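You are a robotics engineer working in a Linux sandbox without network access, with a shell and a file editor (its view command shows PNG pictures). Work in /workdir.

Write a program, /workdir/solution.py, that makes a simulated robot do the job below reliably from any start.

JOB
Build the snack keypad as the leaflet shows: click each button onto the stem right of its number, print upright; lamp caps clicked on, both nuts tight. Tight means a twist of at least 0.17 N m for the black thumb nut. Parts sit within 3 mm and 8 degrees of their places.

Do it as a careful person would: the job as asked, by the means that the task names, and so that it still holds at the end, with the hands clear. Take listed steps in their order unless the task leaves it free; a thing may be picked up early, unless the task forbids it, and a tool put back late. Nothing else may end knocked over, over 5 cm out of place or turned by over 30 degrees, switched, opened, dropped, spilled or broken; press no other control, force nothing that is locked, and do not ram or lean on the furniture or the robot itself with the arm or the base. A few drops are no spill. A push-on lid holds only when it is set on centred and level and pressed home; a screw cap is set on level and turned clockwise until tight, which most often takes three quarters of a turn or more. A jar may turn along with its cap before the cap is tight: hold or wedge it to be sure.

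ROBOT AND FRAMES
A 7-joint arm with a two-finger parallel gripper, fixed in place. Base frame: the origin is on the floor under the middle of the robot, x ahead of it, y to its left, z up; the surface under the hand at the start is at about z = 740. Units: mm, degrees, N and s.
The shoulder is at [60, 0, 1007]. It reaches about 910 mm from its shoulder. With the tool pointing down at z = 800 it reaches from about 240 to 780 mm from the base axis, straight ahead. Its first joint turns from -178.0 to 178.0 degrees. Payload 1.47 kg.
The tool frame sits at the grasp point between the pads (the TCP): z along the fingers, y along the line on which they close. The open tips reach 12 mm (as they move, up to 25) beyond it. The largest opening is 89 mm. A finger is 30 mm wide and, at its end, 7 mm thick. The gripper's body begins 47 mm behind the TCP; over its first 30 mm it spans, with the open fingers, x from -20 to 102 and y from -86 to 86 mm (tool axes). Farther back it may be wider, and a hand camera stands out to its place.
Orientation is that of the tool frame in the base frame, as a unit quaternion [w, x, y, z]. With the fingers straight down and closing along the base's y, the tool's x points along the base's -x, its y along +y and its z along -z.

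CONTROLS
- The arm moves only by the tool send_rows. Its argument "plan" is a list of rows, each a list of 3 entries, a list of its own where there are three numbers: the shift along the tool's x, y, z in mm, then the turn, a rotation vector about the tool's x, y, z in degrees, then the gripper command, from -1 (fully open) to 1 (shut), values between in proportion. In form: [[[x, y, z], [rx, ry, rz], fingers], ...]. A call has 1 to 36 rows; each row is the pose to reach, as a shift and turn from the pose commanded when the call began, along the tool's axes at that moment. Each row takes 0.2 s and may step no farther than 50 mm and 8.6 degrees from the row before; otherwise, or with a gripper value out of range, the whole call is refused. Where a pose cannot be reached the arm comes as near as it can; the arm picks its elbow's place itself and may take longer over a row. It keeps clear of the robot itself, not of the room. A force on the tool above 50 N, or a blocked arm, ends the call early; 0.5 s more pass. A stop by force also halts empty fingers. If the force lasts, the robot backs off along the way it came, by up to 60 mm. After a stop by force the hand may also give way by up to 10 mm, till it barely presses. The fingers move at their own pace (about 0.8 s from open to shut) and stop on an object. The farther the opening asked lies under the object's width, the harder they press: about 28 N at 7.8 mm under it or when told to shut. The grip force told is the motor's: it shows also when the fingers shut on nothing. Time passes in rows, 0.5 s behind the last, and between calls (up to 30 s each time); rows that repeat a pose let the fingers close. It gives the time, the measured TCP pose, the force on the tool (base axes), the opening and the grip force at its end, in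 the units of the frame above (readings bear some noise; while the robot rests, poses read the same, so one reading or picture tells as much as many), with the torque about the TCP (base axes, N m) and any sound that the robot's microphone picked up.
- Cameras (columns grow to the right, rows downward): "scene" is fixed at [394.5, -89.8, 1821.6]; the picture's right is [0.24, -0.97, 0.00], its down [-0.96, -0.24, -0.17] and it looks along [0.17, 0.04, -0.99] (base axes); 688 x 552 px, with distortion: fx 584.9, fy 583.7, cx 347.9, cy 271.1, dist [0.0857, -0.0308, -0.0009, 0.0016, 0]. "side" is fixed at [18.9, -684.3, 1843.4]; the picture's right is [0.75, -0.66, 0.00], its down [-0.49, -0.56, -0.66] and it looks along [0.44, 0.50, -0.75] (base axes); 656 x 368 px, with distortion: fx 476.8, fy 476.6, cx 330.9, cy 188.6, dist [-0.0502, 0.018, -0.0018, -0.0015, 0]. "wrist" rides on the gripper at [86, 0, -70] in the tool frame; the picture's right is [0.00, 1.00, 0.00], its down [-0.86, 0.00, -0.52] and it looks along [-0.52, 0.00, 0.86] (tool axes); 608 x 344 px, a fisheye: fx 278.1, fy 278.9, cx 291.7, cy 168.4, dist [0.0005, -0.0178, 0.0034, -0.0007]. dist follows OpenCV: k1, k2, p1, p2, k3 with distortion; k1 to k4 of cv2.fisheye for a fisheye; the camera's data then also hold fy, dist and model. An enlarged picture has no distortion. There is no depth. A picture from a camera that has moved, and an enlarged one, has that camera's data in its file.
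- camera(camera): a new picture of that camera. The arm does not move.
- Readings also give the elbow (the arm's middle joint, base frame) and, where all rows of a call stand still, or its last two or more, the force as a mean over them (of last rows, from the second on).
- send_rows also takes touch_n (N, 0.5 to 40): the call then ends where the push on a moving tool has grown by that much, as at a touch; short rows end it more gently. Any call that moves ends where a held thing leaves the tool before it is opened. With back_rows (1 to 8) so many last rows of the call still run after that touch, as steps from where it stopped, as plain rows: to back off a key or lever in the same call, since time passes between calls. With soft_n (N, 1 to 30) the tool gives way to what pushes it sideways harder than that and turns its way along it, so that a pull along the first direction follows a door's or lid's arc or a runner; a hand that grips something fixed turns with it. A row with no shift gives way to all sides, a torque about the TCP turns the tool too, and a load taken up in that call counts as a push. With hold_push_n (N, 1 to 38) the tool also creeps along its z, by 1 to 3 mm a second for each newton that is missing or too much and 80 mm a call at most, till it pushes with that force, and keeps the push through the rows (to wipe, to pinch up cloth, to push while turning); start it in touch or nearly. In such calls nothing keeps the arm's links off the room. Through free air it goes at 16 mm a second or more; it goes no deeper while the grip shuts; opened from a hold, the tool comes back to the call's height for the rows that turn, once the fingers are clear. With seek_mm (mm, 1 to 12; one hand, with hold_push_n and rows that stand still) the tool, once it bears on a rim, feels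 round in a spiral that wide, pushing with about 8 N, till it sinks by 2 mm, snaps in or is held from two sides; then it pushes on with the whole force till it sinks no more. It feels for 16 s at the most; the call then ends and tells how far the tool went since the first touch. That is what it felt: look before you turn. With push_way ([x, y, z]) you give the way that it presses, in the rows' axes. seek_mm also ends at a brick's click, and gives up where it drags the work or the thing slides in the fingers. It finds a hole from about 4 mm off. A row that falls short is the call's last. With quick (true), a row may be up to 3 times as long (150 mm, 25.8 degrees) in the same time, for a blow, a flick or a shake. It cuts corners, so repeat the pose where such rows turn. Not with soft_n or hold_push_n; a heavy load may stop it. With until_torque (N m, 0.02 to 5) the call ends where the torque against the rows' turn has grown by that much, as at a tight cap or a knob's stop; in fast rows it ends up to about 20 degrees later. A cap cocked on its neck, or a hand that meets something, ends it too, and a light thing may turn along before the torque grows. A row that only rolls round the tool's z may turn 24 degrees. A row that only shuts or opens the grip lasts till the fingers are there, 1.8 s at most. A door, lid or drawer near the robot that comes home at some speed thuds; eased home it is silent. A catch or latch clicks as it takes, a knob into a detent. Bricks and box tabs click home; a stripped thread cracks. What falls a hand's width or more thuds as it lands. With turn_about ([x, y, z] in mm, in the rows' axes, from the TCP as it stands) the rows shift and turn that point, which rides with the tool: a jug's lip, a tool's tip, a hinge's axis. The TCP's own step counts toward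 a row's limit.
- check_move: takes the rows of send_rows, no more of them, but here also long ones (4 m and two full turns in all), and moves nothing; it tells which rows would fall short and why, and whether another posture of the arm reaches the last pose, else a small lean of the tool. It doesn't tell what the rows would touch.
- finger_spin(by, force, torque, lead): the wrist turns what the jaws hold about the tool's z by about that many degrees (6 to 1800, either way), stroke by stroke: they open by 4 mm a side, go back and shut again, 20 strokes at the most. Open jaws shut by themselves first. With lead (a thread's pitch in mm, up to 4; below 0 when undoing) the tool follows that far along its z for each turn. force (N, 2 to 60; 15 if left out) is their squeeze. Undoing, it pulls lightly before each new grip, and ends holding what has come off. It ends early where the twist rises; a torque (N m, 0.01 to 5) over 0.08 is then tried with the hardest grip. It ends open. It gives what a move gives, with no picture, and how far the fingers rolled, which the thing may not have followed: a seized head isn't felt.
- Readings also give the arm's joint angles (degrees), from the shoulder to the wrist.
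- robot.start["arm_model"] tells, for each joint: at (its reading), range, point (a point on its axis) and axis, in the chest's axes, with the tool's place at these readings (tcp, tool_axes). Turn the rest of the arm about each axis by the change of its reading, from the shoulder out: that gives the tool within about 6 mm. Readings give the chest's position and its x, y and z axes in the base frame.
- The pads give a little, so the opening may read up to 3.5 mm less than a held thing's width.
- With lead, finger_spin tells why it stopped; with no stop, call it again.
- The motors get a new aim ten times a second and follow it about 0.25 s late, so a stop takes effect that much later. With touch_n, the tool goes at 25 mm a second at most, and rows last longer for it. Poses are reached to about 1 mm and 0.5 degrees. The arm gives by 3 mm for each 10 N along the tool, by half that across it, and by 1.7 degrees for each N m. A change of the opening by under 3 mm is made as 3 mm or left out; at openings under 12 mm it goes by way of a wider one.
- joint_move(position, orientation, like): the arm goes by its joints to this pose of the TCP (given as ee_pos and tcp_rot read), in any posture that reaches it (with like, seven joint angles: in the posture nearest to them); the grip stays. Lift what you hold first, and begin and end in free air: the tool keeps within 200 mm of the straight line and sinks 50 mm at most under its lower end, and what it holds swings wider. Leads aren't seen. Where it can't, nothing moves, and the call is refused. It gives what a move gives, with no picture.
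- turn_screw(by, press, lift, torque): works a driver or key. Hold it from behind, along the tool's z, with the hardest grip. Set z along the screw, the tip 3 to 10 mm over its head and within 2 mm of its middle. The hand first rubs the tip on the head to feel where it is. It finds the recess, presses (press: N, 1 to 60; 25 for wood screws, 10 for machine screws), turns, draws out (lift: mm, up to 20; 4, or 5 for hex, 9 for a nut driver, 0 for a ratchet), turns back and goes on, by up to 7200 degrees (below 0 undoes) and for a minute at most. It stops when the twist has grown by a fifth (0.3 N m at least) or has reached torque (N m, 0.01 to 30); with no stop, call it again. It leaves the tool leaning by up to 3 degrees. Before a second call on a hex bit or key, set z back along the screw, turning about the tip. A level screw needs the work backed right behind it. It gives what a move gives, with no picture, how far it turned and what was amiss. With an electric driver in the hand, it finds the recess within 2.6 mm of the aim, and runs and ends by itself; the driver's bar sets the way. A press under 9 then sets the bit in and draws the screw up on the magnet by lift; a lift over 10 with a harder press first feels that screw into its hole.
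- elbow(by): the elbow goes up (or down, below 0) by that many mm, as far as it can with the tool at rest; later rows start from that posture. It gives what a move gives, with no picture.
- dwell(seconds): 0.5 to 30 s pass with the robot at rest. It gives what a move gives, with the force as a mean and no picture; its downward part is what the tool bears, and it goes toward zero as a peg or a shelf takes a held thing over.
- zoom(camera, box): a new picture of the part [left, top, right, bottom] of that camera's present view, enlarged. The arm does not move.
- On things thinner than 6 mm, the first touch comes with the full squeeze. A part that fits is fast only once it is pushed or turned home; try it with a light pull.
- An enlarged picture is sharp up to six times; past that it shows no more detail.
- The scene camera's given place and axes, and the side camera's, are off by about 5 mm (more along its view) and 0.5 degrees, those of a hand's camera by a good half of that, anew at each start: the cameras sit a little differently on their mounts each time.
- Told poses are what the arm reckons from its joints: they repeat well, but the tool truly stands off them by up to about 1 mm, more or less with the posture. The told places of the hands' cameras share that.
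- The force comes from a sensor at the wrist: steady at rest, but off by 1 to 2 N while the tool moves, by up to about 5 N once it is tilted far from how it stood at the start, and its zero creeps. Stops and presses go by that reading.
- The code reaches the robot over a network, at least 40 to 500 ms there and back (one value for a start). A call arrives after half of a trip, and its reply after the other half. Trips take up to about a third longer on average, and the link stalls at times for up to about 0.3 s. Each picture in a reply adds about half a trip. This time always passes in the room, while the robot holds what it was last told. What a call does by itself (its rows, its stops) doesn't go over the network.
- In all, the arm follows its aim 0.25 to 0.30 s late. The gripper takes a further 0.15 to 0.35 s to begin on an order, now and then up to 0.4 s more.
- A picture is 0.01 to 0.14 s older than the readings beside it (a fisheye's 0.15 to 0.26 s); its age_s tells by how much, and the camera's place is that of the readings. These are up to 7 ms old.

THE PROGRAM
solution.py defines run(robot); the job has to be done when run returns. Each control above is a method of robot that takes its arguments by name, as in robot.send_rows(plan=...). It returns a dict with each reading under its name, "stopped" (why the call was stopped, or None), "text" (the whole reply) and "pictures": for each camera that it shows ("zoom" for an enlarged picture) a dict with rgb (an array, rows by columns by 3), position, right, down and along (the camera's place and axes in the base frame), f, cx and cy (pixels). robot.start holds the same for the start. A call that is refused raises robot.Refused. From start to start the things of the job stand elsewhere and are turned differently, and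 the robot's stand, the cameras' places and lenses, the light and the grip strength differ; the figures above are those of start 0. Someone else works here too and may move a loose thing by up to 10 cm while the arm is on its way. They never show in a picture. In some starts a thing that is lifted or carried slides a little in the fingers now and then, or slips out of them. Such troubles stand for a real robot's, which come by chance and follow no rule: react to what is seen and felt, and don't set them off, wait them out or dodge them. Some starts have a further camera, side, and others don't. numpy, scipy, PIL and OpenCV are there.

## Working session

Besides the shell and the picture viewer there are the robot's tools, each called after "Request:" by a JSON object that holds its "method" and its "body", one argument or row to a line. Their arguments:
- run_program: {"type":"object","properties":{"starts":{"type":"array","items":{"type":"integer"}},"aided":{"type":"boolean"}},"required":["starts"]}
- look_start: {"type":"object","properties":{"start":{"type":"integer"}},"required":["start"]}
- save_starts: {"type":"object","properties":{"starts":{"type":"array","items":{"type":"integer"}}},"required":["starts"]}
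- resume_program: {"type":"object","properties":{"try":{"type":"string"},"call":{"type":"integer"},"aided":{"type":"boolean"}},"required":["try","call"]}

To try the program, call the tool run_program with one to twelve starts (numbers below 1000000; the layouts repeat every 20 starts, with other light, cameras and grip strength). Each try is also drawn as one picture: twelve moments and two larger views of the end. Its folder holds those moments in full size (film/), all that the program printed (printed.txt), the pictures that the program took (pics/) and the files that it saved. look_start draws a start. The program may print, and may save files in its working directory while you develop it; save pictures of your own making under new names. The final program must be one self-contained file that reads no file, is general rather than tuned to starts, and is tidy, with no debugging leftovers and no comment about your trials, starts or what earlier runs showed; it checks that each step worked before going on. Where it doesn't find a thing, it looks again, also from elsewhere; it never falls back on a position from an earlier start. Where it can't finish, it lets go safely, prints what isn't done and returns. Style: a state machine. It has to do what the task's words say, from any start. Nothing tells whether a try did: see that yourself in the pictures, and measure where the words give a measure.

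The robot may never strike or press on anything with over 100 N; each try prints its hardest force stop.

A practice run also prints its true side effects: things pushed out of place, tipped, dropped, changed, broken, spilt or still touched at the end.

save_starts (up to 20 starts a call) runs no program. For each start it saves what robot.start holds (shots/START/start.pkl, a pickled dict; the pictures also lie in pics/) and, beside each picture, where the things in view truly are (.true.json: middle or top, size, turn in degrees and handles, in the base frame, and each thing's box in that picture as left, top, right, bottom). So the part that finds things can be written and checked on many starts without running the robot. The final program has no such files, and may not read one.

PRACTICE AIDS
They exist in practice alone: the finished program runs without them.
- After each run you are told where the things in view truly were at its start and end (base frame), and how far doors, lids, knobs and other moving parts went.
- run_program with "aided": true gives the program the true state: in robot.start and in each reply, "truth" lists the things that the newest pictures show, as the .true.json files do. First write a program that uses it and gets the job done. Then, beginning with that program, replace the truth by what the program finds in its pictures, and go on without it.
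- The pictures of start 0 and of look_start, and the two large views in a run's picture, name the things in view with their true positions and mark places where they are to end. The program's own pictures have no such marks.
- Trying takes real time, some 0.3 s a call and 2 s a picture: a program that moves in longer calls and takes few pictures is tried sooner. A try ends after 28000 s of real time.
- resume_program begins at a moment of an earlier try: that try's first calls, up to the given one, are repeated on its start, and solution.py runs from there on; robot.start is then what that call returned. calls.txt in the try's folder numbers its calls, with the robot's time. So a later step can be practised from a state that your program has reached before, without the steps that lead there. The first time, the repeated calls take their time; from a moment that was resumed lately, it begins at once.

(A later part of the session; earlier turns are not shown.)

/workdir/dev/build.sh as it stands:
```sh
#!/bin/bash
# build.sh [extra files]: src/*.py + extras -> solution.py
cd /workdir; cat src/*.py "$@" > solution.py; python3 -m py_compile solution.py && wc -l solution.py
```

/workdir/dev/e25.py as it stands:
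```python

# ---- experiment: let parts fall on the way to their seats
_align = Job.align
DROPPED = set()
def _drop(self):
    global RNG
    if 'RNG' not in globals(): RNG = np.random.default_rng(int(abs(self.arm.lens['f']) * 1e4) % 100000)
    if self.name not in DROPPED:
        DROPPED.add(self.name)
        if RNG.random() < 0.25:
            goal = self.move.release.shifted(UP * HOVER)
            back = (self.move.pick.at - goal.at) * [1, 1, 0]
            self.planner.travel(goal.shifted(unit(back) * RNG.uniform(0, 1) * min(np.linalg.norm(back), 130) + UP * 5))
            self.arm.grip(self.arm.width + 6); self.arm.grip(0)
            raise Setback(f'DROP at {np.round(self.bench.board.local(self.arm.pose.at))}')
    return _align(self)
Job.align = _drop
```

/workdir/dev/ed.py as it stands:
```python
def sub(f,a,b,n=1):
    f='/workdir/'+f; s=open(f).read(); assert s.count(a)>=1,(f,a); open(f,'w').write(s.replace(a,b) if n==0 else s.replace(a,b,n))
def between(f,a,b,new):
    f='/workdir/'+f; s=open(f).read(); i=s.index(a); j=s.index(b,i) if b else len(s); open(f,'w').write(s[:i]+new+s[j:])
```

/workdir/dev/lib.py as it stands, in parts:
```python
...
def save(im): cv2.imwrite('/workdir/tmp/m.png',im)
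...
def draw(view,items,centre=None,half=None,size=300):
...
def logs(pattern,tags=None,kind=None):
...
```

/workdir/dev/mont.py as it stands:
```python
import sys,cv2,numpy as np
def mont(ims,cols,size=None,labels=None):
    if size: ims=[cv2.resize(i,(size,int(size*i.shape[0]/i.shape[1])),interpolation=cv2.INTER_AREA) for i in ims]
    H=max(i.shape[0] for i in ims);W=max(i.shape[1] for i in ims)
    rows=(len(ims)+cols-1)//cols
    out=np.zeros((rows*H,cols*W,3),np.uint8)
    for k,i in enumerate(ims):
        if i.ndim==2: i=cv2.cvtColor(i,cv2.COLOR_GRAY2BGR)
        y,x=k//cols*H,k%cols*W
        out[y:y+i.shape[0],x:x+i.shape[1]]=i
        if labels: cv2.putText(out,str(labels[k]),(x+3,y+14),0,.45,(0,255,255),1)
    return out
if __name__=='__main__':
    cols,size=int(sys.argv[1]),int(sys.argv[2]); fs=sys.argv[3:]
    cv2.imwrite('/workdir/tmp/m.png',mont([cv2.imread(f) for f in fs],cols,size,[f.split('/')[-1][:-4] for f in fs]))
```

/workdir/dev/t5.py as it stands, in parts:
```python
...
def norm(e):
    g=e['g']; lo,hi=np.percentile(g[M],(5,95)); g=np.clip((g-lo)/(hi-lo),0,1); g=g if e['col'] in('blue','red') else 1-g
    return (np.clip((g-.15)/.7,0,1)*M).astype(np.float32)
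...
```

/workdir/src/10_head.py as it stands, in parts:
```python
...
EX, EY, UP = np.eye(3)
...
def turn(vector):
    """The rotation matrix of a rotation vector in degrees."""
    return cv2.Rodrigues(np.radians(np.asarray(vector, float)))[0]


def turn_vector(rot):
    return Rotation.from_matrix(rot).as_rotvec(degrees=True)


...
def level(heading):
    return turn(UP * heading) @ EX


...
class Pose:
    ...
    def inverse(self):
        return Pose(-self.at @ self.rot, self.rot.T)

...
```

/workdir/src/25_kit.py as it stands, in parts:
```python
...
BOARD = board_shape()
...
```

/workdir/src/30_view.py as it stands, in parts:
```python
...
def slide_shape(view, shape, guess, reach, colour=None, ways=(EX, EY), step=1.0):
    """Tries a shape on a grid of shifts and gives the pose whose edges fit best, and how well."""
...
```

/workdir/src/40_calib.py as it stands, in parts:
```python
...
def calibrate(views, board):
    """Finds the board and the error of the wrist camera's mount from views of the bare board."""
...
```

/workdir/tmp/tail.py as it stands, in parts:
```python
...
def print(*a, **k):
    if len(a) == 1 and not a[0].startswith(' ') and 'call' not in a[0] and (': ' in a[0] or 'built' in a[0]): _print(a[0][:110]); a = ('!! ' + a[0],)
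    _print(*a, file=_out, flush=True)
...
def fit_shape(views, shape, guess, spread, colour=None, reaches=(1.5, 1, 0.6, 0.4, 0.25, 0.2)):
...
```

```bash
cd /workdir && for r in 220 221 227; do grep -A12 '^!! 3: DROP' runs/025_start$r/dbg.txt | grep -E "locate|move|search" | cut -c1-150; done; grep -vE "\[\]$" tmp/mc0.txt | cut -c1-200; wc -l tmp/mc0.txt
sed -i "s/int(abs(self.arm.lens\['f'\]) \* 1e4) % 100000/int(self.arm.lens['rgb'].sum())/; s/RNG.random() < 0.25/RNG.random() < 0.4/" dev/e25.py; cat dev/debug.py dev/e25.py > tmp/tail.py; bash dev/build.sh tmp/tail.py
```

```text
search [['3']] call 277 t=414
   locate blue button 4 [ 558.  -352.7  757.7] lean0.0 yaw-165 ax-47 [0.99 0.96]
   locate blue button 3 [662.6 -67.1 783.2] lean90.0 yaw34 ax-56 [0.91 0.92 0.93]
   move blue restage [662.6 -67.1 808.5] lean154.0 yaw34 ax34 -> [485.  -37.8 774. ] lean180.0 yaw-5 ax0 cpu 0.8
search [['3']] call 281 t=464
   locate blue button 3 [721.3  -5.4 781.8] lean0.0 yaw7 ax-68 [1.03 0.97]
   move blue restage [721.3  -1.4 805.6] lean146.0 yaw-90 ax-90 -> [522.2   9.8 773.6] lean146.0 yaw1 ax1 cpu 1.0
     305 joint_move REFUSED it found no way there; nothing moved [521.  10. 878.] [  1.  -5.   0. 156.  -0.  -5.   0.] [ 21.8  49.9 -18.9  64.9 -20.  
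search [['3']] call 306 t=522
   locate blue button 3 [ 605.9 -113.   782.7] lean90.0 yaw-69 ax-159 [0.95 0.96 0.94]
   move blue restage [ 605.9 -112.9  808. ] lean154.0 yaw-69 ax-69 -> [435.6 -93.1 773.5] lean180.0 yaw-14 ax0 cpu 1.1
56 picks 0 maxplans 0 top 874 4s ['red cap: there is no way to take it @[509. 129. 748.] lean90 ax-135 red x10', 'Not done: red cap, green cap, C, 1, 2, 3, 4, 5, 6, 7, 8, 9, 10, 11, 12, plate, left nu
122 picks 2 maxplans 2 top 874 5s ['green cap: there is no way to take it @[458. 161. 748.] lean90 ax133 green x10', 'Not done: green cap, C, 1, 2, 3, 4, 5, 6, 7, 8, 9, 10, 11, 12, plate, left nut, ri
140 picks 3 maxplans 2 top 882 7s ['green cap: there is no way to take it @[630. 114. 756.] lean90 ax49 green x10', 'Not done: green cap, C, 1, 2, 3, 4, 5, 6, 7, 8, 9, 10, 11, 12, plate, left nut, rig
176 picks 0 maxplans 0 top 874 4s ['red cap: there is no way to take it @[509. 129. 748.] lean90 ax-123 red x10', 'Not done: red cap, green cap, C, 1, 2, 3, 4, 5, 6, 7, 8, 9, 10, 11, 12, plate, left n
160 tmp/mc0.txt
1896 solution.py
```

Request:
{"method": "run_program", "body": {
  "starts": [240,242,245,248,252,254,257,259]
}}

```text
start 240: the program ran to its end; ended at 1097 s after 752 calls; force stops 0; side effects: none; picture: runs/026_start240/film.png
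truly, at the start (base frame, mm): face plate middle [705.0, 265.0, 772.0], turned -90.0 degrees; number button middle [679.0, -244.0, 757.0], turned -115.0 degrees; number button middle [697.0, -396.0, 757.0], turned 30.0 degrees; number button middle [570.0, -245.0, 757.0], turned -93.0 degrees; number button middle [558.0, -354.0, 757.0], turned 104.0 degrees; number button middle [569.0, -301.0, 757.0], turned -99.0 degrees; number button middle [627.0, -195.0, 757.0], turned -75.0 degrees; number button middle [626.0, -296.0, 757.0], turned -99.0 degrees; number button middle [628.0, -350.0, 757.0], turned -108.0 degrees; number button middle [565.0, -166.0, 757.0], turned 176.0 degrees; number button middle [779.0, -280.0, 757.0], turned 161.0 degrees; number button middle [628.0, -249.0, 757.0], turned -75.0 degrees; number button middle [687.0, -171.0, 757.0], turned 170.0 degrees; cancel button middle [584.0, 122.0, 757.0], turned -117.0 degrees; red lamp cap middle [445.0, 62.0, 747.0], turned 100.0 degrees; green lamp cap middle [600.0, 169.0, 755.0], turned -106.0 degrees
truly, at the end (base frame, mm): face plate middle [705.0, 265.0, 772.0], turned -90.0 degrees; number button middle [679.0, -244.0, 757.0], turned -115.0 degrees; number button middle [697.0, -396.0, 757.0], turned 30.0 degrees; number button middle [570.0, -245.0, 757.0], turned -93.0 degrees; number button middle [558.0, -354.0, 757.0], turned 104.0 degrees; number button middle [569.0, -301.0, 757.0], turned -99.0 degrees; number button middle [627.0, -195.0, 757.0], turned -75.0 degrees; number button middle [626.0, -296.0, 757.0], turned -99.0 degrees; number button middle [628.0, -350.0, 757.0], turned -108.0 degrees; number button middle [565.0, -166.0, 757.0], turned 176.0 degrees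; number button middle [779.0, -280.0, 757.0], turned 161.0 degrees; number button middle [628.0, -249.0, 757.0], turned -75.0 degrees; number button middle [687.0, -171.0, 757.0], turned 170.0 degrees; cancel button middle [584.0, 122.0, 757.0], turned -117.0 degrees; red lamp cap middle [715.0, 46.0, 784.0], turned 132.0 degrees; green lamp cap middle [685.0, 56.0, 781.0], turned 132.0 degrees
red cap: the fingers closed to 0.0 mm instead of 15.0 mm
green cap: DROP at [25. 76. 86.]
green cap: it is nowhere to be seen
END ['green cap'] calls 752 cpu 119 t 1097.3

start 242: the program ran to its end; ended at 834 s after 593 calls; force stops 0; side effects: none; picture: runs/026_start242/film.png
truly, at the start (base frame, mm): face plate middle [655.0, 265.0, 772.0], turned -90.0 degrees; number button middle [629.0, -244.0, 757.0], turned -115.0 degrees; number button middle [700.0, -349.0, 757.0], turned -110.0 degrees; number button middle [520.0, -245.0, 757.0], turned -93.0 degrees; number button middle [522.0, -354.0, 757.0], turned -105.0 degrees; number button middle [496.0, -291.0, 757.0], turned 79.0 degrees; number button middle [577.0, -195.0, 757.0], turned -75.0 degrees; number button middle [576.0, -296.0, 757.0], turned -99.0 degrees; number button middle [573.0, -333.0, 757.0], turned 89.0 degrees; number button middle [483.0, -179.0, 757.0], turned 139.0 degrees; number button middle [630.0, -301.0, 757.0], turned -93.0 degrees; number button middle [578.0, -249.0, 757.0], turned -75.0 degrees; number button middle [633.0, -192.0, 757.0], turned -103.0 degrees; cancel button middle [367.0, 169.0, 749.0], turned -80.0 degrees; red lamp cap middle [365.0, 58.0, 747.0], turned 169.0 degrees; green lamp cap middle [444.0, 86.0, 747.0], turned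 -89.0 degrees
truly, at the end (base frame, mm): face plate middle [655.0, 265.0, 772.0], turned -90.0 degrees; number button middle [629.0, -244.0, 757.0], turned -115.0 degrees; number button middle [700.0, -349.0, 757.0], turned -110.0 degrees; number button middle [520.0, -245.0, 757.0], turned -93.0 degrees; number button middle [522.0, -354.0, 757.0], turned -105.0 degrees; number button middle [496.0, -291.0, 757.0], turned 79.0 degrees; number button middle [577.0, -195.0, 757.0], turned -75.0 degrees; number button middle [576.0, -296.0, 757.0], turned -99.0 degrees; number button middle [573.0, -333.0, 757.0], turned 89.0 degrees; number button middle [483.0, -179.0, 757.0], turned 139.0 degrees; number button middle [630.0, -301.0, 757.0], turned -93.0 degrees; number button middle [578.0, -249.0, 757.0], turned -75.0 degrees; number button middle [633.0, -192.0, 757.0], turned -103.0 degrees; cancel button middle [367.0, 169.0, 749.0], turned -80.0 degrees; red lamp cap middle [665.0, 46.0, 784.0], turned -91.0 degrees; green lamp cap middle [572.0, 40.0, 781.0], turned -15.0 degrees
green cap: DROP at [-37.  60.  86.]
green cap: it is nowhere to be seen
END ['green cap'] calls 593 cpu 90 t 833.8

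start 245: the program ran to its end; ended at 1247 s after 864 calls; force stops 0; side effects: none; picture: runs/026_start245/film.png
truly, at the start (base frame, mm): face plate middle [655.0, 215.0, 772.0], turned -90.0 degrees; number button middle [629.0, -294.0, 757.0], turned -115.0 degrees; number button middle [628.0, -445.0, 757.0], turned -84.0 degrees; number button middle [464.0, -286.0, 753.0], turned 23.0 degrees; number button middle [359.0, -392.0, 749.0], turned 43.0 degrees; number button middle [452.0, -363.0, 751.0], turned -86.0 degrees; number button middle [577.0, -245.0, 757.0], turned -75.0 degrees; number button middle [576.0, -346.0, 757.0], turned -99.0 degrees; number button middle [578.0, -400.0, 757.0], turned -108.0 degrees; number button middle [377.0, -144.0, 749.0], turned 23.0 degrees; number button middle [625.0, -362.0, 757.0], turned 138.0 degrees; number button middle [578.0, -299.0, 757.0], turned -75.0 degrees; number button middle [660.0, -249.0, 757.0], turned 14.0 degrees; cancel button middle [528.0, 82.0, 757.0], turned 28.0 degrees; red lamp cap middle [412.0, 44.0, 747.0], turned 178.0 degrees; green lamp cap middle [404.0, 119.0, 747.0], turned -136.0 degrees
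truly, at the end (base frame, mm): face plate middle [655.0, 215.0, 772.0], turned -90.0 degrees; number button middle [630.0, -13.0, 784.0], turned -91.0 degrees; number button middle [630.0, -51.0, 784.0], turned -90.0 degrees; number button middle [630.0, -89.0, 784.0], turned -89.0 degrees; number button middle [630.0, -127.0, 784.0], turned -90.0 degrees; number button middle [610.0, -61.0, 781.0], turned -134.0 degrees; number button middle [577.0, -245.0, 757.0], turned -75.0 degrees; number button middle [576.0, -346.0, 757.0], turned -99.0 degrees; number button middle [578.0, -400.0, 757.0], turned -108.0 degrees; number button middle [377.0, -144.0, 749.0], turned 23.0 degrees; number button middle [625.0, -362.0, 757.0], turned 138.0 degrees; number button middle [578.0, -299.0, 757.0], turned -75.0 degrees; number button middle [660.0, -249.0, 757.0], turned 14.0 degrees; cancel button middle [665.0, -127.0, 784.0], turned -89.0 degrees; red lamp cap middle [665.0, -4.0, 784.0], turned 108.0 degrees; green lamp cap middle [665.0, -34.0, 784.0], turned 19.0 degrees
C: DROP at [18. -2. 86.]
2: DROP at [34.  4. 86.]
4: DROP at [ -63. -138.   86.]
5: DROP at [-36.  18.  87.]
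5: there is no way to take it
5: there is no way to take it
5: there is no way to take it
5: there is no way to take it
5: there is no way to take it
5: there is no way to take it
5: there is no way to take it
5: there is no way to take it
5: there is no way to take it
END ['5'] calls 864 cpu 121 t 1247.2

start 248: the program ran to its end; ended at 1242 s after 835 calls; force stops 0; side effects: none; picture: runs/026_start248/film.png
truly, at the start (base frame, mm): face plate middle [655.0, 365.0, 772.0], turned -90.0 degrees; number button middle [631.0, -153.0, 757.0], turned 58.0 degrees; number button middle [651.0, -288.0, 757.0], turned -115.0 degrees; number button middle [520.0, -145.0, 757.0], turned -93.0 degrees; number button middle [430.0, -262.0, 749.0], turned -87.0 degrees; number button middle [488.0, -195.0, 757.0], turned 159.0 degrees; number button middle [577.0, -95.0, 757.0], turned -75.0 degrees; number button middle [576.0, -196.0, 757.0], turned -99.0 degrees; number button middle [580.0, -272.0, 757.0], turned -162.0 degrees; number button middle [511.0, -68.0, 757.0], turned 77.0 degrees; number button middle [657.0, -208.0, 757.0], turned 39.0 degrees; number button middle [578.0, -149.0, 757.0], turned -75.0 degrees; number button middle [706.0, -79.0, 757.0], turned 62.0 degrees; cancel button middle [544.0, 235.0, 757.0], turned 157.0 degrees; red lamp cap middle [458.0, 165.0, 747.0], turned -169.0 degrees; green lamp cap middle [555.0, 364.0, 755.0], turned 32.0 degrees
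truly, at the end (base frame, mm): face plate middle [655.0, 365.0, 772.0], turned -90.0 degrees; number button middle [630.0, 137.0, 784.0], turned -91.0 degrees; number button middle [630.0, 99.0, 784.0], turned -91.0 degrees; number button middle [630.0, 61.0, 784.0], turned -89.0 degrees; number button middle [651.0, 6.0, 782.0], turned 43.0 degrees; number button middle [488.0, -195.0, 757.0], turned 159.0 degrees; number button middle [577.0, -95.0, 757.0], turned -75.0 degrees; number button middle [576.0, -196.0, 757.0], turned -99.0 degrees; number button middle [580.0, -272.0, 757.0], turned -162.0 degrees; number button middle [511.0, -68.0, 757.0], turned 77.0 degrees; number button middle [657.0, -208.0, 757.0], turned 39.0 degrees; number button middle [578.0, -149.0, 757.0], turned -75.0 degrees; number button middle [706.0, -79.0, 757.0], turned 62.0 degrees; cancel button middle [665.0, 23.0, 784.0], turned -89.0 degrees; red lamp cap middle [665.0, 146.0, 784.0], turned -8.0 degrees; green lamp cap middle [665.0, 116.0, 784.0], turned -63.0 degrees
C: DROP at [ 51. -51.  86.]
3: DROP at [ 16. -26.  86.]
4: DROP at [  1. -85.  86.]
4: there is no way to take it
4: there is no way to take it
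4: there is no way to take it
4: there is no way to take it
4: there is no way to take it
4: there is no way to take it
4: there is no way to take it
4: there is no way to take it
4: there is no way to take it
END ['4'] calls 835 cpu 113 t 1242.4

start 252: the program ran to its end; ended at 1927 s after 1083 calls; force stops 0; side effects: none; picture: runs/026_start252/film.png
truly, at the start (base frame, mm): face plate middle [655.0, 215.0, 772.0], turned -90.0 degrees; number button middle [629.0, -294.0, 757.0], turned -115.0 degrees; number button middle [633.0, -404.0, 757.0], turned -90.0 degrees; number button middle [324.0, -241.0, 749.0], turned -148.0 degrees; number button middle [522.0, -388.0, 757.0], turned -163.0 degrees; number button middle [410.0, -251.0, 749.0], turned -33.0 degrees; number button middle [577.0, -245.0, 757.0], turned -75.0 degrees; number button middle [576.0, -346.0, 757.0], turned -99.0 degrees; number button middle [586.0, -389.0, 757.0], turned 37.0 degrees; number button middle [420.0, -179.0, 749.0], turned -125.0 degrees; number button middle [630.0, -351.0, 757.0], turned -93.0 degrees; number button middle [578.0, -299.0, 757.0], turned -75.0 degrees; number button middle [653.0, -218.0, 757.0], turned -166.0 degrees; cancel button middle [510.0, 76.0, 757.0], turned 58.0 degrees; red lamp cap middle [403.0, -22.0, 747.0], turned -39.0 degrees; green lamp cap middle [434.0, 154.0, 747.0], turned 23.0 degrees
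truly, at the end (base frame, mm): face plate middle [610.0, -69.0, 789.0], turned -90.0 degrees; number button middle [630.0, -13.0, 784.0], turned -89.0 degrees; number button middle [630.0, -51.0, 784.0], turned -89.0 degrees; number button middle [630.0, -89.0, 784.0], turned -89.0 degrees; number button middle [630.0, -127.0, 784.0], turned -90.0 degrees; number button middle [594.0, -13.0, 784.0], turned -88.0 degrees; number button middle [594.0, -51.0, 784.0], turned -90.0 degrees; number button middle [594.0, -89.0, 784.0], turned -91.0 degrees; number button middle [594.0, -127.0, 784.0], turned -90.0 degrees; number button middle [558.0, -13.0, 784.0], turned -90.0 degrees; number button middle [558.0, -51.0, 784.0], turned -90.0 degrees; number button middle [558.0, -89.0, 784.0], turned -90.0 degrees; number button middle [558.0, -127.0, 784.0], turned -90.0 degrees; cancel button middle [665.0, -127.0, 784.0], turned -91.0 degrees; red lamp cap middle [665.0, -4.0, 784.0], turned 81.0 degrees; green lamp cap middle [665.0, -34.0, 784.0], turned 40.0 degrees
1: DROP at [20. 15. 86.]
2: DROP at [ 20. -31.  86.]
4: DROP at [ 12. -77.  86.]
5: DROP at [-74. -18.  86.]
left nut: DROP at [-1. 87. 90.]
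left nut: it met something on the way down
left nut: it met something on the way down
left nut: it met something on the way down
left nut: it met something on the way down
left nut: it met something on the way down
left nut: it met something on the way down
left nut: it met something on the way down
left nut: it met something on the way down
left nut: it met something on the way down
END ['left nut'] calls 1083 cpu 107 t 1926.9

start 254: the program ran to its end; ended at 667 s after 384 calls; force stops 0; side effects: none; picture: runs/026_start254/film.png
truly, at the start (base frame, mm): face plate middle [655.0, 315.0, 772.0], turned -90.0 degrees; number button middle [629.0, -194.0, 757.0], turned -115.0 degrees; number button middle [666.0, -309.0, 757.0], turned 22.0 degrees; number button middle [520.0, -195.0, 757.0], turned -93.0 degrees; number button middle [522.0, -304.0, 757.0], turned -105.0 degrees; number button middle [519.0, -251.0, 757.0], turned -99.0 degrees; number button middle [609.0, -134.0, 757.0], turned -11.0 degrees; number button middle [576.0, -246.0, 757.0], turned -99.0 degrees; number button middle [580.0, -289.0, 757.0], turned 147.0 degrees; number button middle [521.0, -142.0, 757.0], turned -80.0 degrees; number button middle [630.0, -251.0, 757.0], turned -93.0 degrees; number button middle [578.0, -199.0, 757.0], turned -75.0 degrees; number button middle [738.0, -93.0, 757.0], turned 91.0 degrees; cancel button middle [504.0, 233.0, 757.0], turned -38.0 degrees; red lamp cap middle [496.0, 310.0, 755.0], turned -69.0 degrees; green lamp cap middle [444.0, 216.0, 747.0], turned 123.0 degrees
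truly, at the end (base frame, mm): face plate middle [655.0, 315.0, 772.0], turned -90.0 degrees; number button middle [629.0, -194.0, 757.0], turned -115.0 degrees; number button middle [666.0, -309.0, 757.0], turned 22.0 degrees; number button middle [520.0, -195.0, 757.0], turned -93.0 degrees; number button middle [522.0, -304.0, 757.0], turned -105.0 degrees; number button middle [519.0, -251.0, 757.0], turned -99.0 degrees; number button middle [609.0, -134.0, 757.0], turned -11.0 degrees; number button middle [576.0, -246.0, 757.0], turned -99.0 degrees; number button middle [580.0, -289.0, 757.0], turned 147.0 degrees; number button middle [521.0, -142.0, 757.0], turned -80.0 degrees; number button middle [630.0, -251.0, 757.0], turned -93.0 degrees; number button middle [578.0, -199.0, 757.0], turned -75.0 degrees; number button middle [738.0, -93.0, 757.0], turned 91.0 degrees; cancel button middle [504.0, 233.0, 757.0], turned -38.0 degrees; red lamp cap middle [665.0, 96.0, 784.0], turned -82.0 degrees; green lamp cap middle [548.0, 73.0, 779.0], turned 173.0 degrees
green cap: DROP at [45. 41. 85.]
green cap: there is no way to take it
green cap: there is no way to take it
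green cap: there is no way to take it
green cap: it is nowhere to be seen
END ['green cap'] calls 384 cpu 56 t 666.3

start 257: the program ran to its end; ended at 293 s after 188 calls; force stops 0; side effects: none; picture: runs/026_start257/film.png
truly, at the start (base frame, mm): face plate middle [705.0, 165.0, 772.0], turned -90.0 degrees; number button middle [679.0, -344.0, 757.0], turned -115.0 degrees; number button middle [683.0, -454.0, 757.0], turned -90.0 degrees; number button middle [556.0, -331.0, 757.0], turned 20.0 degrees; number button middle [400.0, -430.0, 749.0], turned 26.0 degrees; number button middle [446.0, -362.0, 749.0], turned -22.0 degrees; number button middle [627.0, -295.0, 757.0], turned -75.0 degrees; number button middle [626.0, -396.0, 757.0], turned -99.0 degrees; number button middle [628.0, -450.0, 757.0], turned -108.0 degrees; number button middle [443.0, -230.0, 749.0], turned -22.0 degrees; number button middle [680.0, -401.0, 757.0], turned -93.0 degrees; number button middle [628.0, -349.0, 757.0], turned -75.0 degrees; number button middle [683.0, -292.0, 757.0], turned -103.0 degrees; cancel button middle [571.0, 144.0, 757.0], turned -17.0 degrees; red lamp cap middle [597.0, 42.0, 755.0], turned -59.0 degrees; green lamp cap middle [405.0, 33.0, 747.0], turned 108.0 degrees
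truly, at the end (base frame, mm): face plate middle [705.0, 165.0, 772.0], turned -90.0 degrees; number button middle [679.0, -344.0, 757.0], turned -115.0 degrees; number button middle [683.0, -454.0, 757.0], turned -90.0 degrees; number button middle [556.0, -331.0, 757.0], turned 20.0 degrees; number button middle [400.0, -430.0, 749.0], turned 26.0 degrees; number button middle [446.0, -362.0, 749.0], turned -22.0 degrees; number button middle [627.0, -295.0, 757.0], turned -75.0 degrees; number button middle [626.0, -396.0, 757.0], turned -99.0 degrees; number button middle [628.0, -450.0, 757.0], turned -108.0 degrees; number button middle [443.0, -230.0, 749.0], turned -22.0 degrees; number button middle [680.0, -401.0, 757.0], turned -93.0 degrees; number button middle [628.0, -349.0, 757.0], turned -75.0 degrees; number button middle [683.0, -292.0, 757.0], turned -103.0 degrees; cancel button middle [571.0, 144.0, 757.0], turned -17.0 degrees; red lamp cap middle [597.0, 42.0, 755.0], turned -59.0 degrees; green lamp cap middle [405.0, 33.0, 747.0], turned 108.0 degrees
red cap: the views of the board do not agree
red cap: the views of the board do not agree
red cap: the views of the board do not agree
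red cap: the views of the board do not agree
red cap: the views of the board do not agree
red cap: the views of the board do not agree
red cap: the views of the board do not agree
red cap: the views of the board do not agree
red cap: the views of the board do not agree
red cap: the views of the board do not agree
END ['red cap'] calls 188 cpu 14 t 292.6

start 259: the program ran to its end; ended at 551 s after 361 calls; force stops 0; side effects: none; picture: runs/026_start259/film.png
truly, at the start (base frame, mm): face plate middle [705.0, 315.0, 772.0], turned -90.0 degrees; number button middle [679.0, -194.0, 757.0], turned -115.0 degrees; number button middle [731.0, -351.0, 757.0], turned -122.0 degrees; number button middle [570.0, -195.0, 757.0], turned -93.0 degrees; number button middle [529.0, -338.0, 757.0], turned -32.0 degrees; number button middle [569.0, -251.0, 757.0], turned -99.0 degrees; number button middle [627.0, -132.0, 757.0], turned 97.0 degrees; number button middle [660.0, -255.0, 757.0], turned -143.0 degrees; number button middle [628.0, -300.0, 757.0], turned -108.0 degrees; number button middle [404.0, -65.0, 749.0], turned 126.0 degrees; number button middle [740.0, -245.0, 757.0], turned -51.0 degrees; number button middle [628.0, -199.0, 757.0], turned -75.0 degrees; number button middle [683.0, -142.0, 757.0], turned -103.0 degrees; cancel button middle [553.0, 151.0, 757.0], turned 112.0 degrees; red lamp cap middle [418.0, 272.0, 747.0], turned -50.0 degrees; green lamp cap middle [560.0, 90.0, 755.0], turned 168.0 degrees
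truly, at the end (base frame, mm): face plate middle [705.0, 315.0, 772.0], turned -90.0 degrees; number button middle [679.0, -194.0, 757.0], turned -115.0 degrees; number button middle [731.0, -351.0, 757.0], turned -122.0 degrees; number button middle [570.0, -195.0, 757.0], turned -93.0 degrees; number button middle [529.0, -338.0, 757.0], turned -32.0 degrees; number button middle [569.0, -251.0, 757.0], turned -99.0 degrees; number button middle [627.0, -132.0, 757.0], turned 97.0 degrees; number button middle [660.0, -255.0, 757.0], turned -143.0 degrees; number button middle [628.0, -300.0, 757.0], turned -108.0 degrees; number button middle [404.0, -65.0, 749.0], turned 126.0 degrees; number button middle [740.0, -245.0, 757.0], turned -51.0 degrees; number button middle [628.0, -199.0, 757.0], turned -75.0 degrees; number button middle [683.0, -142.0, 757.0], turned -103.0 degrees; cancel button middle [553.0, 151.0, 757.0], turned 112.0 degrees; red lamp cap middle [694.0, 94.0, 779.0], turned -124.0 degrees; green lamp cap middle [559.0, 89.0, 755.0], turned -102.0 degrees
red cap: DROP at [ 4. 93. 85.]
red cap: there is no way to take it
red cap: there is no way to take it
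red cap: there is no way to take it
red cap: there is no way to take it
red cap: there is no way to take it
red cap: there is no way to take it
red cap: there is no way to take it
red cap: there is no way to take it
red cap: there is no way to take it
END ['red cap'] calls 361 cpu 59 t 551.3
```

```bash
cd /workdir && head -12 runs/026_start257/dbg.txt | cut -c1-200; cat src/40_calib.py; cat > dev/t33.py <<'EOF'
from lib import *
e=logs('026_start257',['calib'])[0]
print(e['guess'].at,e['guess'].yaw,e['pose'].at,e['pose'].yaw)
save(mont([draw(v,[(BOARD,e['guess'])],size=480) for v in e['views']],3))
EOF
cd dev; python3 t33.py
```

```text
find_board [['red cap']] call 0 t=0
calibrate [['red cap']] call 6 t=5
   calib [ 2.68 -1.59  0.85] [-0.26 -0.31  0.26] [ 627.2 -121.2  771.9] lean0.0 yaw0 ax-5 12.66
!! red cap: the views of the board do not agree
recover [['red cap']] call 24 t=33
calibrate [['red cap']] call 24 t=33
   calib [-17.7  -25.03  -1.08] [-2.96  0.94  0.3 ] [ 642.2 -105.8  770.4] lean0.0 yaw0 ax-5 16.97
!! red cap: the views of the board do not agree
recover [['red cap']] call 42 t=61
calibrate [['red cap']] call 42 t=61
   calib [-18.16 -24.98  -1.55] [-2.93  1.06  0.3 ] [ 642.2 -105.7  770.5] lean0.0 yaw0 ax-5 17.01
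!! red cap: the views of the board do not agree


# ---------------------------------------------------------------- finding the board

def calibrate(views, board):
    """Finds the board and the error of the wrist camera's mount from views of the bare board."""
    marks = np.array([(x, y, BASE_TOP) for x, y in SEATS.values()])
    sightings = []
    for view in views:
        seen, _ = slide_shape(view, BOARD, board, 17)
        seen, score = fit_shape([view], BOARD, seen, (3, 3, 5, 1, 1, 2))
        sightings.append((view.camera, view.camera.local(seen.place(marks))))

    def unpack(x):
        return Pose(x[:3], turn(x[3:6])), Pose(board.at + x[6:9], turn(UP * x[9]) @ board.rot)

    def misses(x):
        fix, pose = unpack(x)
        gaps = [np.cross(unit(seen), (camera @ fix).local(pose.place(marks))) for camera, seen in sightings]
        return np.r_[np.ravel(gaps), x[:3] / 10, x[3:6], x[8] * 2]

    result = least_squares(misses, np.zeros(10), loss="soft_l1", f_scale=0.5)
    return *unpack(result.x), float(np.sqrt(np.mean(result.fun[:-7] ** 2) * 3))
[ 642.4  -133.03  772.  ] -0.2307425068575854 [ 627.2  -121.2   771.89] 0.011008369253965889
```

View /workdir/tmp/m.png

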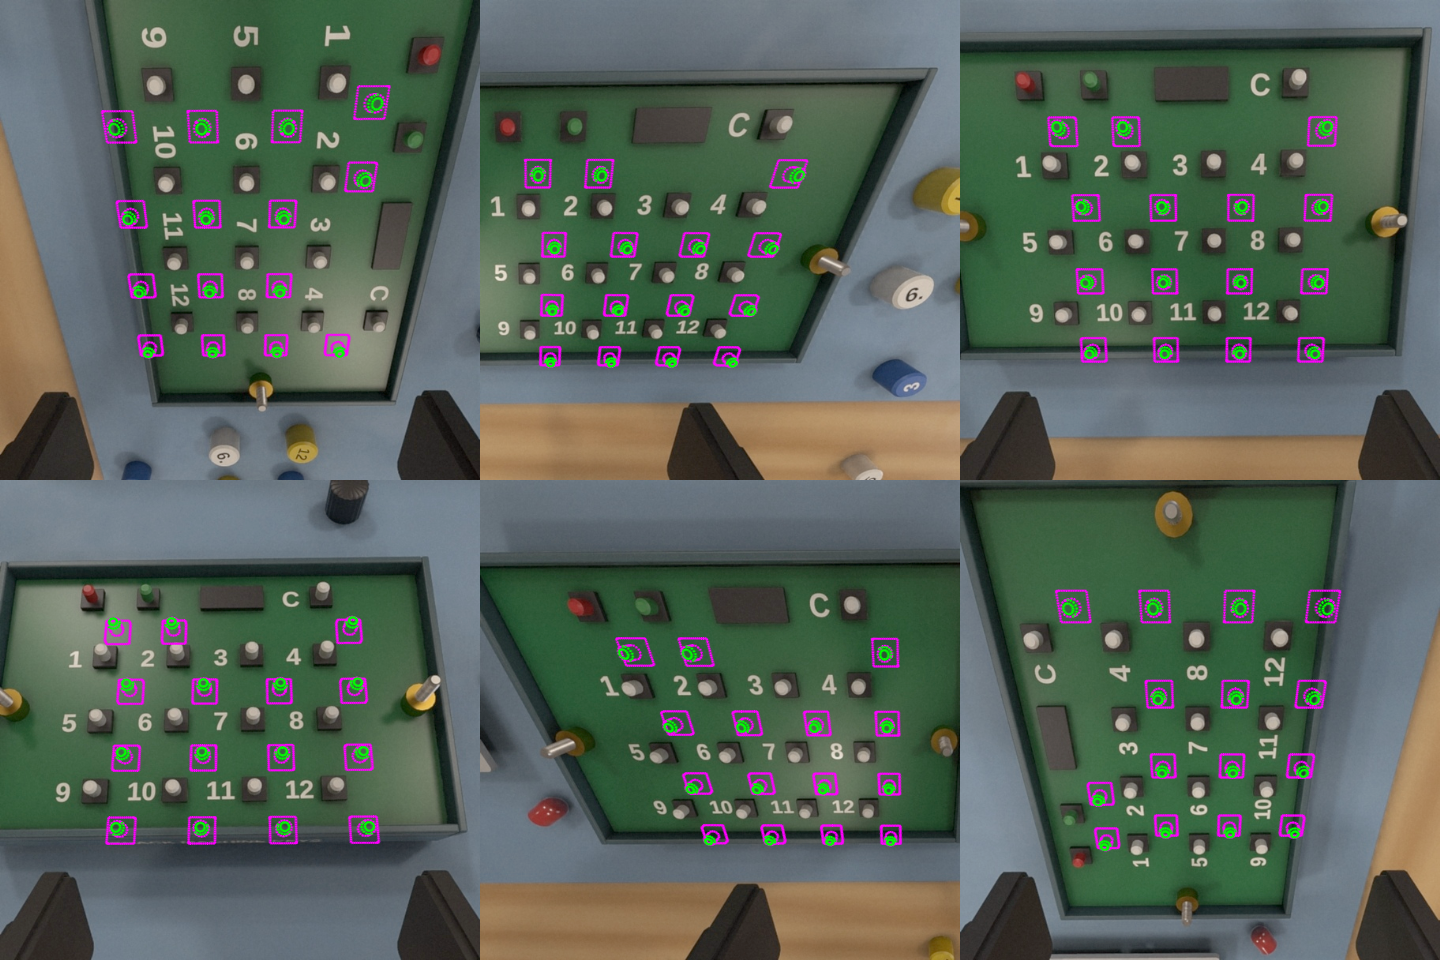

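```bash
cd /workdir && cat > dev/p32.py <<'EOF'
import sys; sys.path.insert(0,'dev')
from ed import *
f='src/40_calib.py'
sub(f,'''    sightings = []
    for view in views:
        seen, _ = slide_shape(view, BOARD, board, 17)
        seen, score = fit_shape''','''    rough = np.median([slide_shape(view, BOARD, board, 48, step=1.5)[0].at for view in views], axis=0)
    board, sightings = Pose(rough, board.rot), []
    for view in views:
        seen, _ = slide_shape(view, BOARD, board, 14)
        seen, _ = fit_shape''')
EOF
python3 dev/p32.py; cat > dev/t34.py <<'EOF'
from lib import *
rng=np.random.default_rng(0)
for run in sorted(glob.glob('/workdir/runs/02[3-6]*')):
    e=logs(run.split('/')[-1],['calib'])[0]
    t=time.time(); fix,b,miss=calibrate(e['views'],e['guess']); t=time.time()-t
    g=Pose(b.at+level(rng.uniform(0,360))*40,turn(UP*rng.uniform(-1.5,1.5))@b.rot)
    per=np.array([np.linalg.norm(slide_shape(v,BOARD,g,48,step=1.5)[0].at-b.at) for v in e['views']])
    f2,b2,m2=calibrate(e['views'],g)
    print(run[-3:],'scene err',(b.at-e['guess'].at)[:2].round(),round(b.yaw-e['guess'].yaw,1),'miss %.2f'%miss,'| off40:',per.round(),'%.2f %.2f'%(np.linalg.norm(b2.at-b.at),m2),'%.1fs'%t)
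EOF
cd dev; python3 t34.py
```

```text
200 scene err [  6. -13.] 0.0 miss 0.12 | off40: [3. 3. 2. 3. 2. 2.] 0.02 0.12 2.4s
202 scene err [-9.  6.] 0.7 miss 0.43 | off40: [2. 4. 2. 0. 1. 3.] 0.24 0.55 2.3s
203 scene err [ 4. -6.] -0.5 miss 0.53 | off40: [2. 3. 3. 1. 3. 3.] 0.02 0.53 2.2s
204 scene err [4. 6.] 0.4 miss 0.33 | off40: [2. 3. 2. 1. 3. 2.] 0.10 0.33 2.3s
206 scene err [-5.  4.] 0.0 miss 0.10 | off40: [3. 2. 3. 4. 5. 2.] 0.06 0.10 2.3s
207 scene err [-1.  1.] -0.1 miss 0.13 | off40: [2. 1. 3. 2. 4. 3.] 0.02 0.13 2.2s
209 scene err [ 4. -0.] 0.4 miss 0.14 | off40: [1. 2. 2. 2. 3. 2.] 0.09 0.13 2.3s
210 scene err [-1.  7.] -0.2 miss 0.14 | off40: [3. 4. 3. 3. 2. 3.] 0.01 0.14 2.3s
211 scene err [-2.  7.] 0.6 miss 0.20 | off40: [1. 2. 2. 2. 2. 1.] 0.10 0.19 2.3s
213 scene err [ 8. -7.] 0.2 miss 0.11 | off40: [2. 1. 1. 1. 1. 1.] 0.07 0.10 2.2s
214 scene err [ -4. -11.] -0.2 miss 0.14 | off40: [1. 2. 1. 1. 1. 1.] 0.05 0.14 2.2s
215 scene err [-0.  1.] -0.5 miss 0.26 | off40: [3. 4. 2. 2. 2. 3.] 0.08 0.25 2.0s
216 scene err [-3. -1.] -0.1 miss 0.10 | off40: [2. 0. 2. 2. 3. 2.] 0.07 0.10 2.1s
217 scene err [ 4. -8.] -0.4 miss 0.30 | off40: [6. 3. 5. 6. 6. 5.] 0.01 0.30 2.1s
218 scene err [10. -1.] -0.3 miss 0.45 | off40: [2. 4. 1. 1. 1. 2.] 0.02 0.45 2.4s
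219 scene err [-3. 14.] 0.2 miss 0.13 | off40: [4. 3. 4. 4. 6. 3.] 0.05 0.13 2.4s
220 scene err [-6. -0.] -0.2 miss 0.20 | off40: [3. 5. 3. 3. 1. 2.] 0.05 0.20 2.4s
221 scene err [ 7. 14.] -0.7 miss 0.17 | off40: [2. 3. 3. 3. 2. 3.] 0.07 0.17 2.4s
227 scene err [-5.  2.] -0.4 miss 0.13 | off40: [1. 1. 1. 1. 4. 1.] 0.08 0.12 2.6s
230 scene err [-2. -2.] 0.1 miss 0.18 | off40: [2. 2. 2. 2. 1. 1.] 0.08 0.18 2.6s
234 scene err [-7. -5.] 0.4 miss 0.44 | off40: [4. 3. 4. 4. 3. 4.] 0.10 0.44 2.4s
235 scene err [-13.  -5.] 0.1 miss 0.13 | off40: [1. 1. 1. 3. 3. 2.] 0.09 0.12 2.3s
240 scene err [-3. -1.] -0.3 miss 0.13 | off40: [2. 3. 3. 3. 1. 3.] 0.05 0.13 2.7s
242 scene err [-3. -0.] 0.3 miss 0.17 | off40: [1. 1. 1. 2. 2. 1.] 0.03 0.17 2.3s
245 scene err [-2. -0.] 0.3 miss 0.14 | off40: [1. 2. 2. 2. 2. 1.] 0.07 0.13 2.3s
248 scene err [ 1. -7.] 0.5 miss 0.21 | off40: [4. 3. 3. 3. 4. 4.] 0.08 0.21 2.3s
252 scene err [5. 0.] 0.5 miss 0.46 | off40: [4. 5. 4. 4. 5. 5.] 0.07 0.46 2.4s
254 scene err [-1. -3.] 0.2 miss 0.23 | off40: [2. 0. 2. 2. 3. 1.] 0.10 0.23 2.4s
257 scene err [18. 14.] 0.2 miss 0.19 | off40: [2. 3. 3. 1. 2. 1.] 0.06 0.19 2.6s
259 scene err [ 3. -6.] 0.1 miss 0.23 | off40: [2. 4. 2. 2. 3. 2.] 0.09 0.23 2.3s
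```

```bash
cd /workdir && cat > dev/t35.py <<'EOF'
from lib import *
for run in '023_start202 023_start203 024_start218 025_start234 026_start252 023_start204 024_start217 023_start206'.split():
    e=logs(run,['calib'])[0]
    fix,b,miss=calibrate(e['views'],e['guess']); print(run,'miss %.2f'%miss,fix.at,turn_vector(fix.rot))
    for v in e['views']:
        s0,m0=slide_shape(v,BOARD,b,14); s,m=fit_shape([v],BOARD,s0,(3,3,5,1,1,2))
        cam=v.camera; v.camera=cam@fix; s2,m2=fit_shape([v],BOARD,b,(3,3,5,1,1,2)); rel=v.camera@cam.inverse()@s; v.camera=cam
        print('    ',rel.at-b.at,turn_vector(rel.rot@b.rot.T),'%.2f'%m,'| refit',s2.at-b.at,turn_vector(s2.rot@b.rot.T),'%.2f'%m2)
EOF
cd dev; python3 t35.py
```

```text
023_start202 miss 0.43 [-0.54 -0.57  6.84] [-0.09 -0.3   0.04]
     [ 0.13 -0.28 -0.14] [-0.12  0.17 -0.02] 0.86 | refit [ 0.15 -0.28 -0.1 ] [-0.08  0.14 -0.02] 0.86
     [ 0.13 -0.1   0.12] [-0.01  0.02 -0.04] 0.89 | refit [ 0.16 -0.05  0.2 ] [-0.02  0.   -0.04] 0.89
     [-0.28  0.05 -0.08] [ 0.13 -0.11  0.01] 0.86 | refit [-0.28  0.05  0.03] [ 0.03 -0.16  0.02] 0.86
     [0.18 0.89 0.14] [ 0.02 -0.13  0.08] 0.86 | refit [0.17 0.88 0.22] [ 0.01 -0.2   0.07] 0.86
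     [ 0.08 -0.15  0.03] [ 0.2   0.07 -0.06] 0.88 | refit [ 0.14 -0.19  0.17] [ 0.15  0.05 -0.04] 0.88
     [-0.23 -0.07 -0.28] [ 0.04 -0.11 -0.05] 0.86 | refit [-0.22 -0.09 -0.21] [ 0.01 -0.1  -0.05] 0.86
023_start203 miss 0.53 [-1.48 -1.39 -1.04] [-0.   -0.28 -0.03]
     [ 0.06 -0.27 -0.23] [-0.05  0.25 -0.07] 0.87 | refit [ 0.06 -0.25 -0.22] [-0.05  0.21 -0.06] 0.87
     [ 0.04 -0.15  0.09] [-0.02  0.03 -0.02] 0.90 | refit [ 0.05 -0.14  0.09] [-0.05  0.04 -0.02] 0.90
     [ 0.2  -0.01 -0.18] [ 0.21  0.   -0.  ] 0.87 | refit [ 0.23  0.   -0.2 ] [0.15 0.   0.  ] 0.87
     [-0.15  1.21  0.02] [ 0.24 -0.16  0.15] 0.88 | refit [-0.16  1.19  0.03] [ 0.21 -0.17  0.15] 0.88
     [ 0.03 -0.23  0.05] [ 0.14  0.05 -0.06] 0.89 | refit [ 0.02 -0.25  0.08] [ 0.11  0.05 -0.06] 0.89
     [-0.16 -0.07  0.04] [ 0.   -0.02 -0.05] 0.87 | refit [-0.17 -0.08  0.05] [ 0.01  0.01 -0.04] 0.87
024_start218 miss 0.45 [ 0.64  0.29 -4.88] [0.06 0.26 0.14]
     [-0.1  -0.06 -0.07] [0.06 0.09 0.03] 0.87 | refit [-0.1  -0.06 -0.12] [0.03 0.13 0.02] 0.87
     [0.1  0.34 0.31] [-0.1   0.03  0.04] 0.89 | refit [0.09 0.34 0.26] [-0.08  0.04  0.04] 0.89
     [ 0.14 -0.04 -0.42] [-0.12 -0.03 -0.04] 0.86 | refit [ 0.14 -0.07 -0.5 ] [-0.04 -0.02 -0.04] 0.86
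     [ 0.15 -0.98 -0.43] [-0.17 -0.24 -0.13] 0.88 | refit [ 0.17 -0.97 -0.47] [-0.15 -0.21 -0.12] 0.88
     [0.04 0.34 0.05] [0.02 0.06 0.07] 0.89 | refit [ 0.03  0.38 -0.02] [0.07 0.08 0.07] 0.89
     [-0.01  0.2  -0.3 ] [0.13 0.18 0.06] 0.87 | refit [-0.01  0.22 -0.34] [0.14 0.14 0.05] 0.87
025_start234 miss 0.44 [-2.62  2.66  2.89] [0.06 0.33 0.2 ]
     [-0.22  0.25  0.15] [ 0.15 -0.04  0.06] 0.87 | refit [-0.23  0.24  0.14] [0.15 0.01 0.05] 0.87
     [-0.    0.24  0.17] [-0.16 -0.07  0.09] 0.90 | refit [0.01 0.24 0.22] [-0.12 -0.07  0.08] 0.90
     [ 0.17 -0.28 -0.3 ] [-0.07 -0.11 -0.03] 0.87 | refit [ 0.16 -0.28 -0.29] [ 0.01 -0.12 -0.03] 0.87
     [ 0.24 -0.89 -0.65] [-0.17 -0.19 -0.11] 0.88 | refit [ 0.24 -0.9  -0.62] [-0.14 -0.18 -0.11] 0.88
     [-0.13  0.29 -0.14] [-0.01 -0.05  0.04] 0.89 | refit [-0.13  0.27 -0.14] [ 0.03 -0.04  0.03] 0.89
     [0.19 0.18 0.29] [-0.07  0.14  0.04] 0.87 | refit [0.19 0.16 0.31] [-0.08  0.09  0.04] 0.87
026_start252 miss 0.46 [ 0.62 -2.15 -0.96] [0.21 0.57 0.13]
     [-0.18  0.06 -0.13] [ 0.12 -0.21  0.07] 0.88 | refit [-0.17  0.05 -0.15] [ 0.1  -0.14  0.06] 0.88
     [0.09 0.42 0.29] [-0.15 -0.02  0.12] 0.90 | refit [0.09 0.43 0.3 ] [-0.08  0.    0.1 ] 0.90
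     [ 0.08 -0.28 -0.1 ] [-0.22 -0.02 -0.04] 0.87 | refit [ 0.08 -0.29 -0.07] [-0.1   0.01 -0.04] 0.87
     [ 0.12 -0.92 -0.22] [-0.18 -0.12 -0.17] 0.88 | refit [ 0.1  -0.93 -0.22] [-0.14 -0.09 -0.16] 0.88
     [0.06 0.32 0.07] [-0.06  0.01  0.07] 0.90 | refit [0.01 0.32 0.04] [0.   0.03 0.06] 0.90
     [ 0.11  0.22 -0.19] [0.21 0.29 0.09] 0.88 | refit [ 0.11  0.22 -0.17] [0.23 0.23 0.08] 0.88
023_start204 miss 0.33 [-0.54  0.13  1.26] [-0.16  0.45 -0.06]
     [-0.04 -0.1  -0.21] [ 0.18 -0.02  0.07] 0.85 | refit [-0.05 -0.1  -0.19] [0.2  0.04 0.06] 0.85
     [0.21 0.4  0.26] [-0.28  0.05  0.08] 0.88 | refit [0.23 0.42 0.31] [-0.21  0.01  0.07] 0.88
     [-0.18 -0.2  -0.53] [-0.31 -0.15 -0.01] 0.84 | refit [-0.16 -0.2  -0.49] [-0.19 -0.19 -0.01] 0.84
     [ 0.12 -0.41 -0.39] [-0.22 -0.4  -0.18] 0.85 | refit [ 0.11 -0.41 -0.37] [-0.16 -0.44 -0.18] 0.85
     [ 0.14  0.45 -0.08] [0.06 0.02 0.1 ] 0.87 | refit [ 0.13  0.43 -0.07] [0.1  0.   0.09] 0.87
     [-0.03  0.06 -0.11] [0.27 0.42 0.08] 0.85 | refit [-0.01  0.04 -0.06] [0.23 0.34 0.07] 0.85
024_start217 miss 0.30 [4.33 0.78 6.46] [-0.21 -0.1   0.18]
     [ 0.02 -0.24 -0.06] [-0.1  -0.04 -0.05] 0.86 | refit [ 0.01 -0.21  0.01] [-0.05 -0.04 -0.05] 0.86
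     [0.14 0.02 0.16] [-0.07 -0.11 -0.03] 0.88 | refit [0.16 0.06 0.26] [-0.05 -0.14 -0.03] 0.88
     [-0.04  0.04  0.16] [ 0.06 -0.16 -0.  ] 0.85 | refit [-0.04  0.03  0.26] [ 0.06 -0.21  0.  ] 0.85
     [0.08 0.6  0.1 ] [ 0.04 -0.3   0.07] 0.86 | refit [0.06 0.6  0.2 ] [ 0.06 -0.4   0.06] 0.86
     [ 0.11 -0.4   0.23] [ 0.16 -0.11 -0.04] 0.88 | refit [ 0.15 -0.41  0.3 ] [ 0.13 -0.14 -0.04] 0.88
     [-0.19 -0.07  0.17] [ 0.06 -0.07 -0.03] 0.86 | refit [-0.19 -0.09  0.26] [ 0.   -0.08 -0.03] 0.86
023_start206 miss 0.10 [-1.25  3.1  -3.23] [-0.02 -0.19  0.07]
     [-0.02  0.02 -0.17] [0.02 0.13 0.01] 0.87 | refit [-0.03 -0.   -0.24] [-0.    0.11  0.01] 0.87
     [-0.03 -0.05  0.07] [-0.01  0.04 -0.  ] 0.90 | refit [-0.06 -0.09 -0.02] [-0.04  0.05  0.01] 0.90
     [ 0.   -0.03 -0.24] [-0.02 -0.07  0.  ] 0.86 | refit [ 0.   -0.01 -0.25] [-0.05 -0.06  0.01] 0.86
     [ 0.17 -0.07 -0.3 ] [-0.11 -0.19 -0.03] 0.87 | refit [ 0.17 -0.08 -0.3 ] [-0.14 -0.19 -0.03] 0.87
     [-0.15  0.16 -0.25] [ 0.11  0.08 -0.03] 0.89 | refit [-0.18  0.22 -0.29] [ 0.12  0.09 -0.03] 0.89
     [ 0.04  0.06 -0.09] [ 0.03 -0.06 -0.01] 0.87 | refit [ 0.04  0.07 -0.17] [ 0.04 -0.03 -0.  ] 0.87
```

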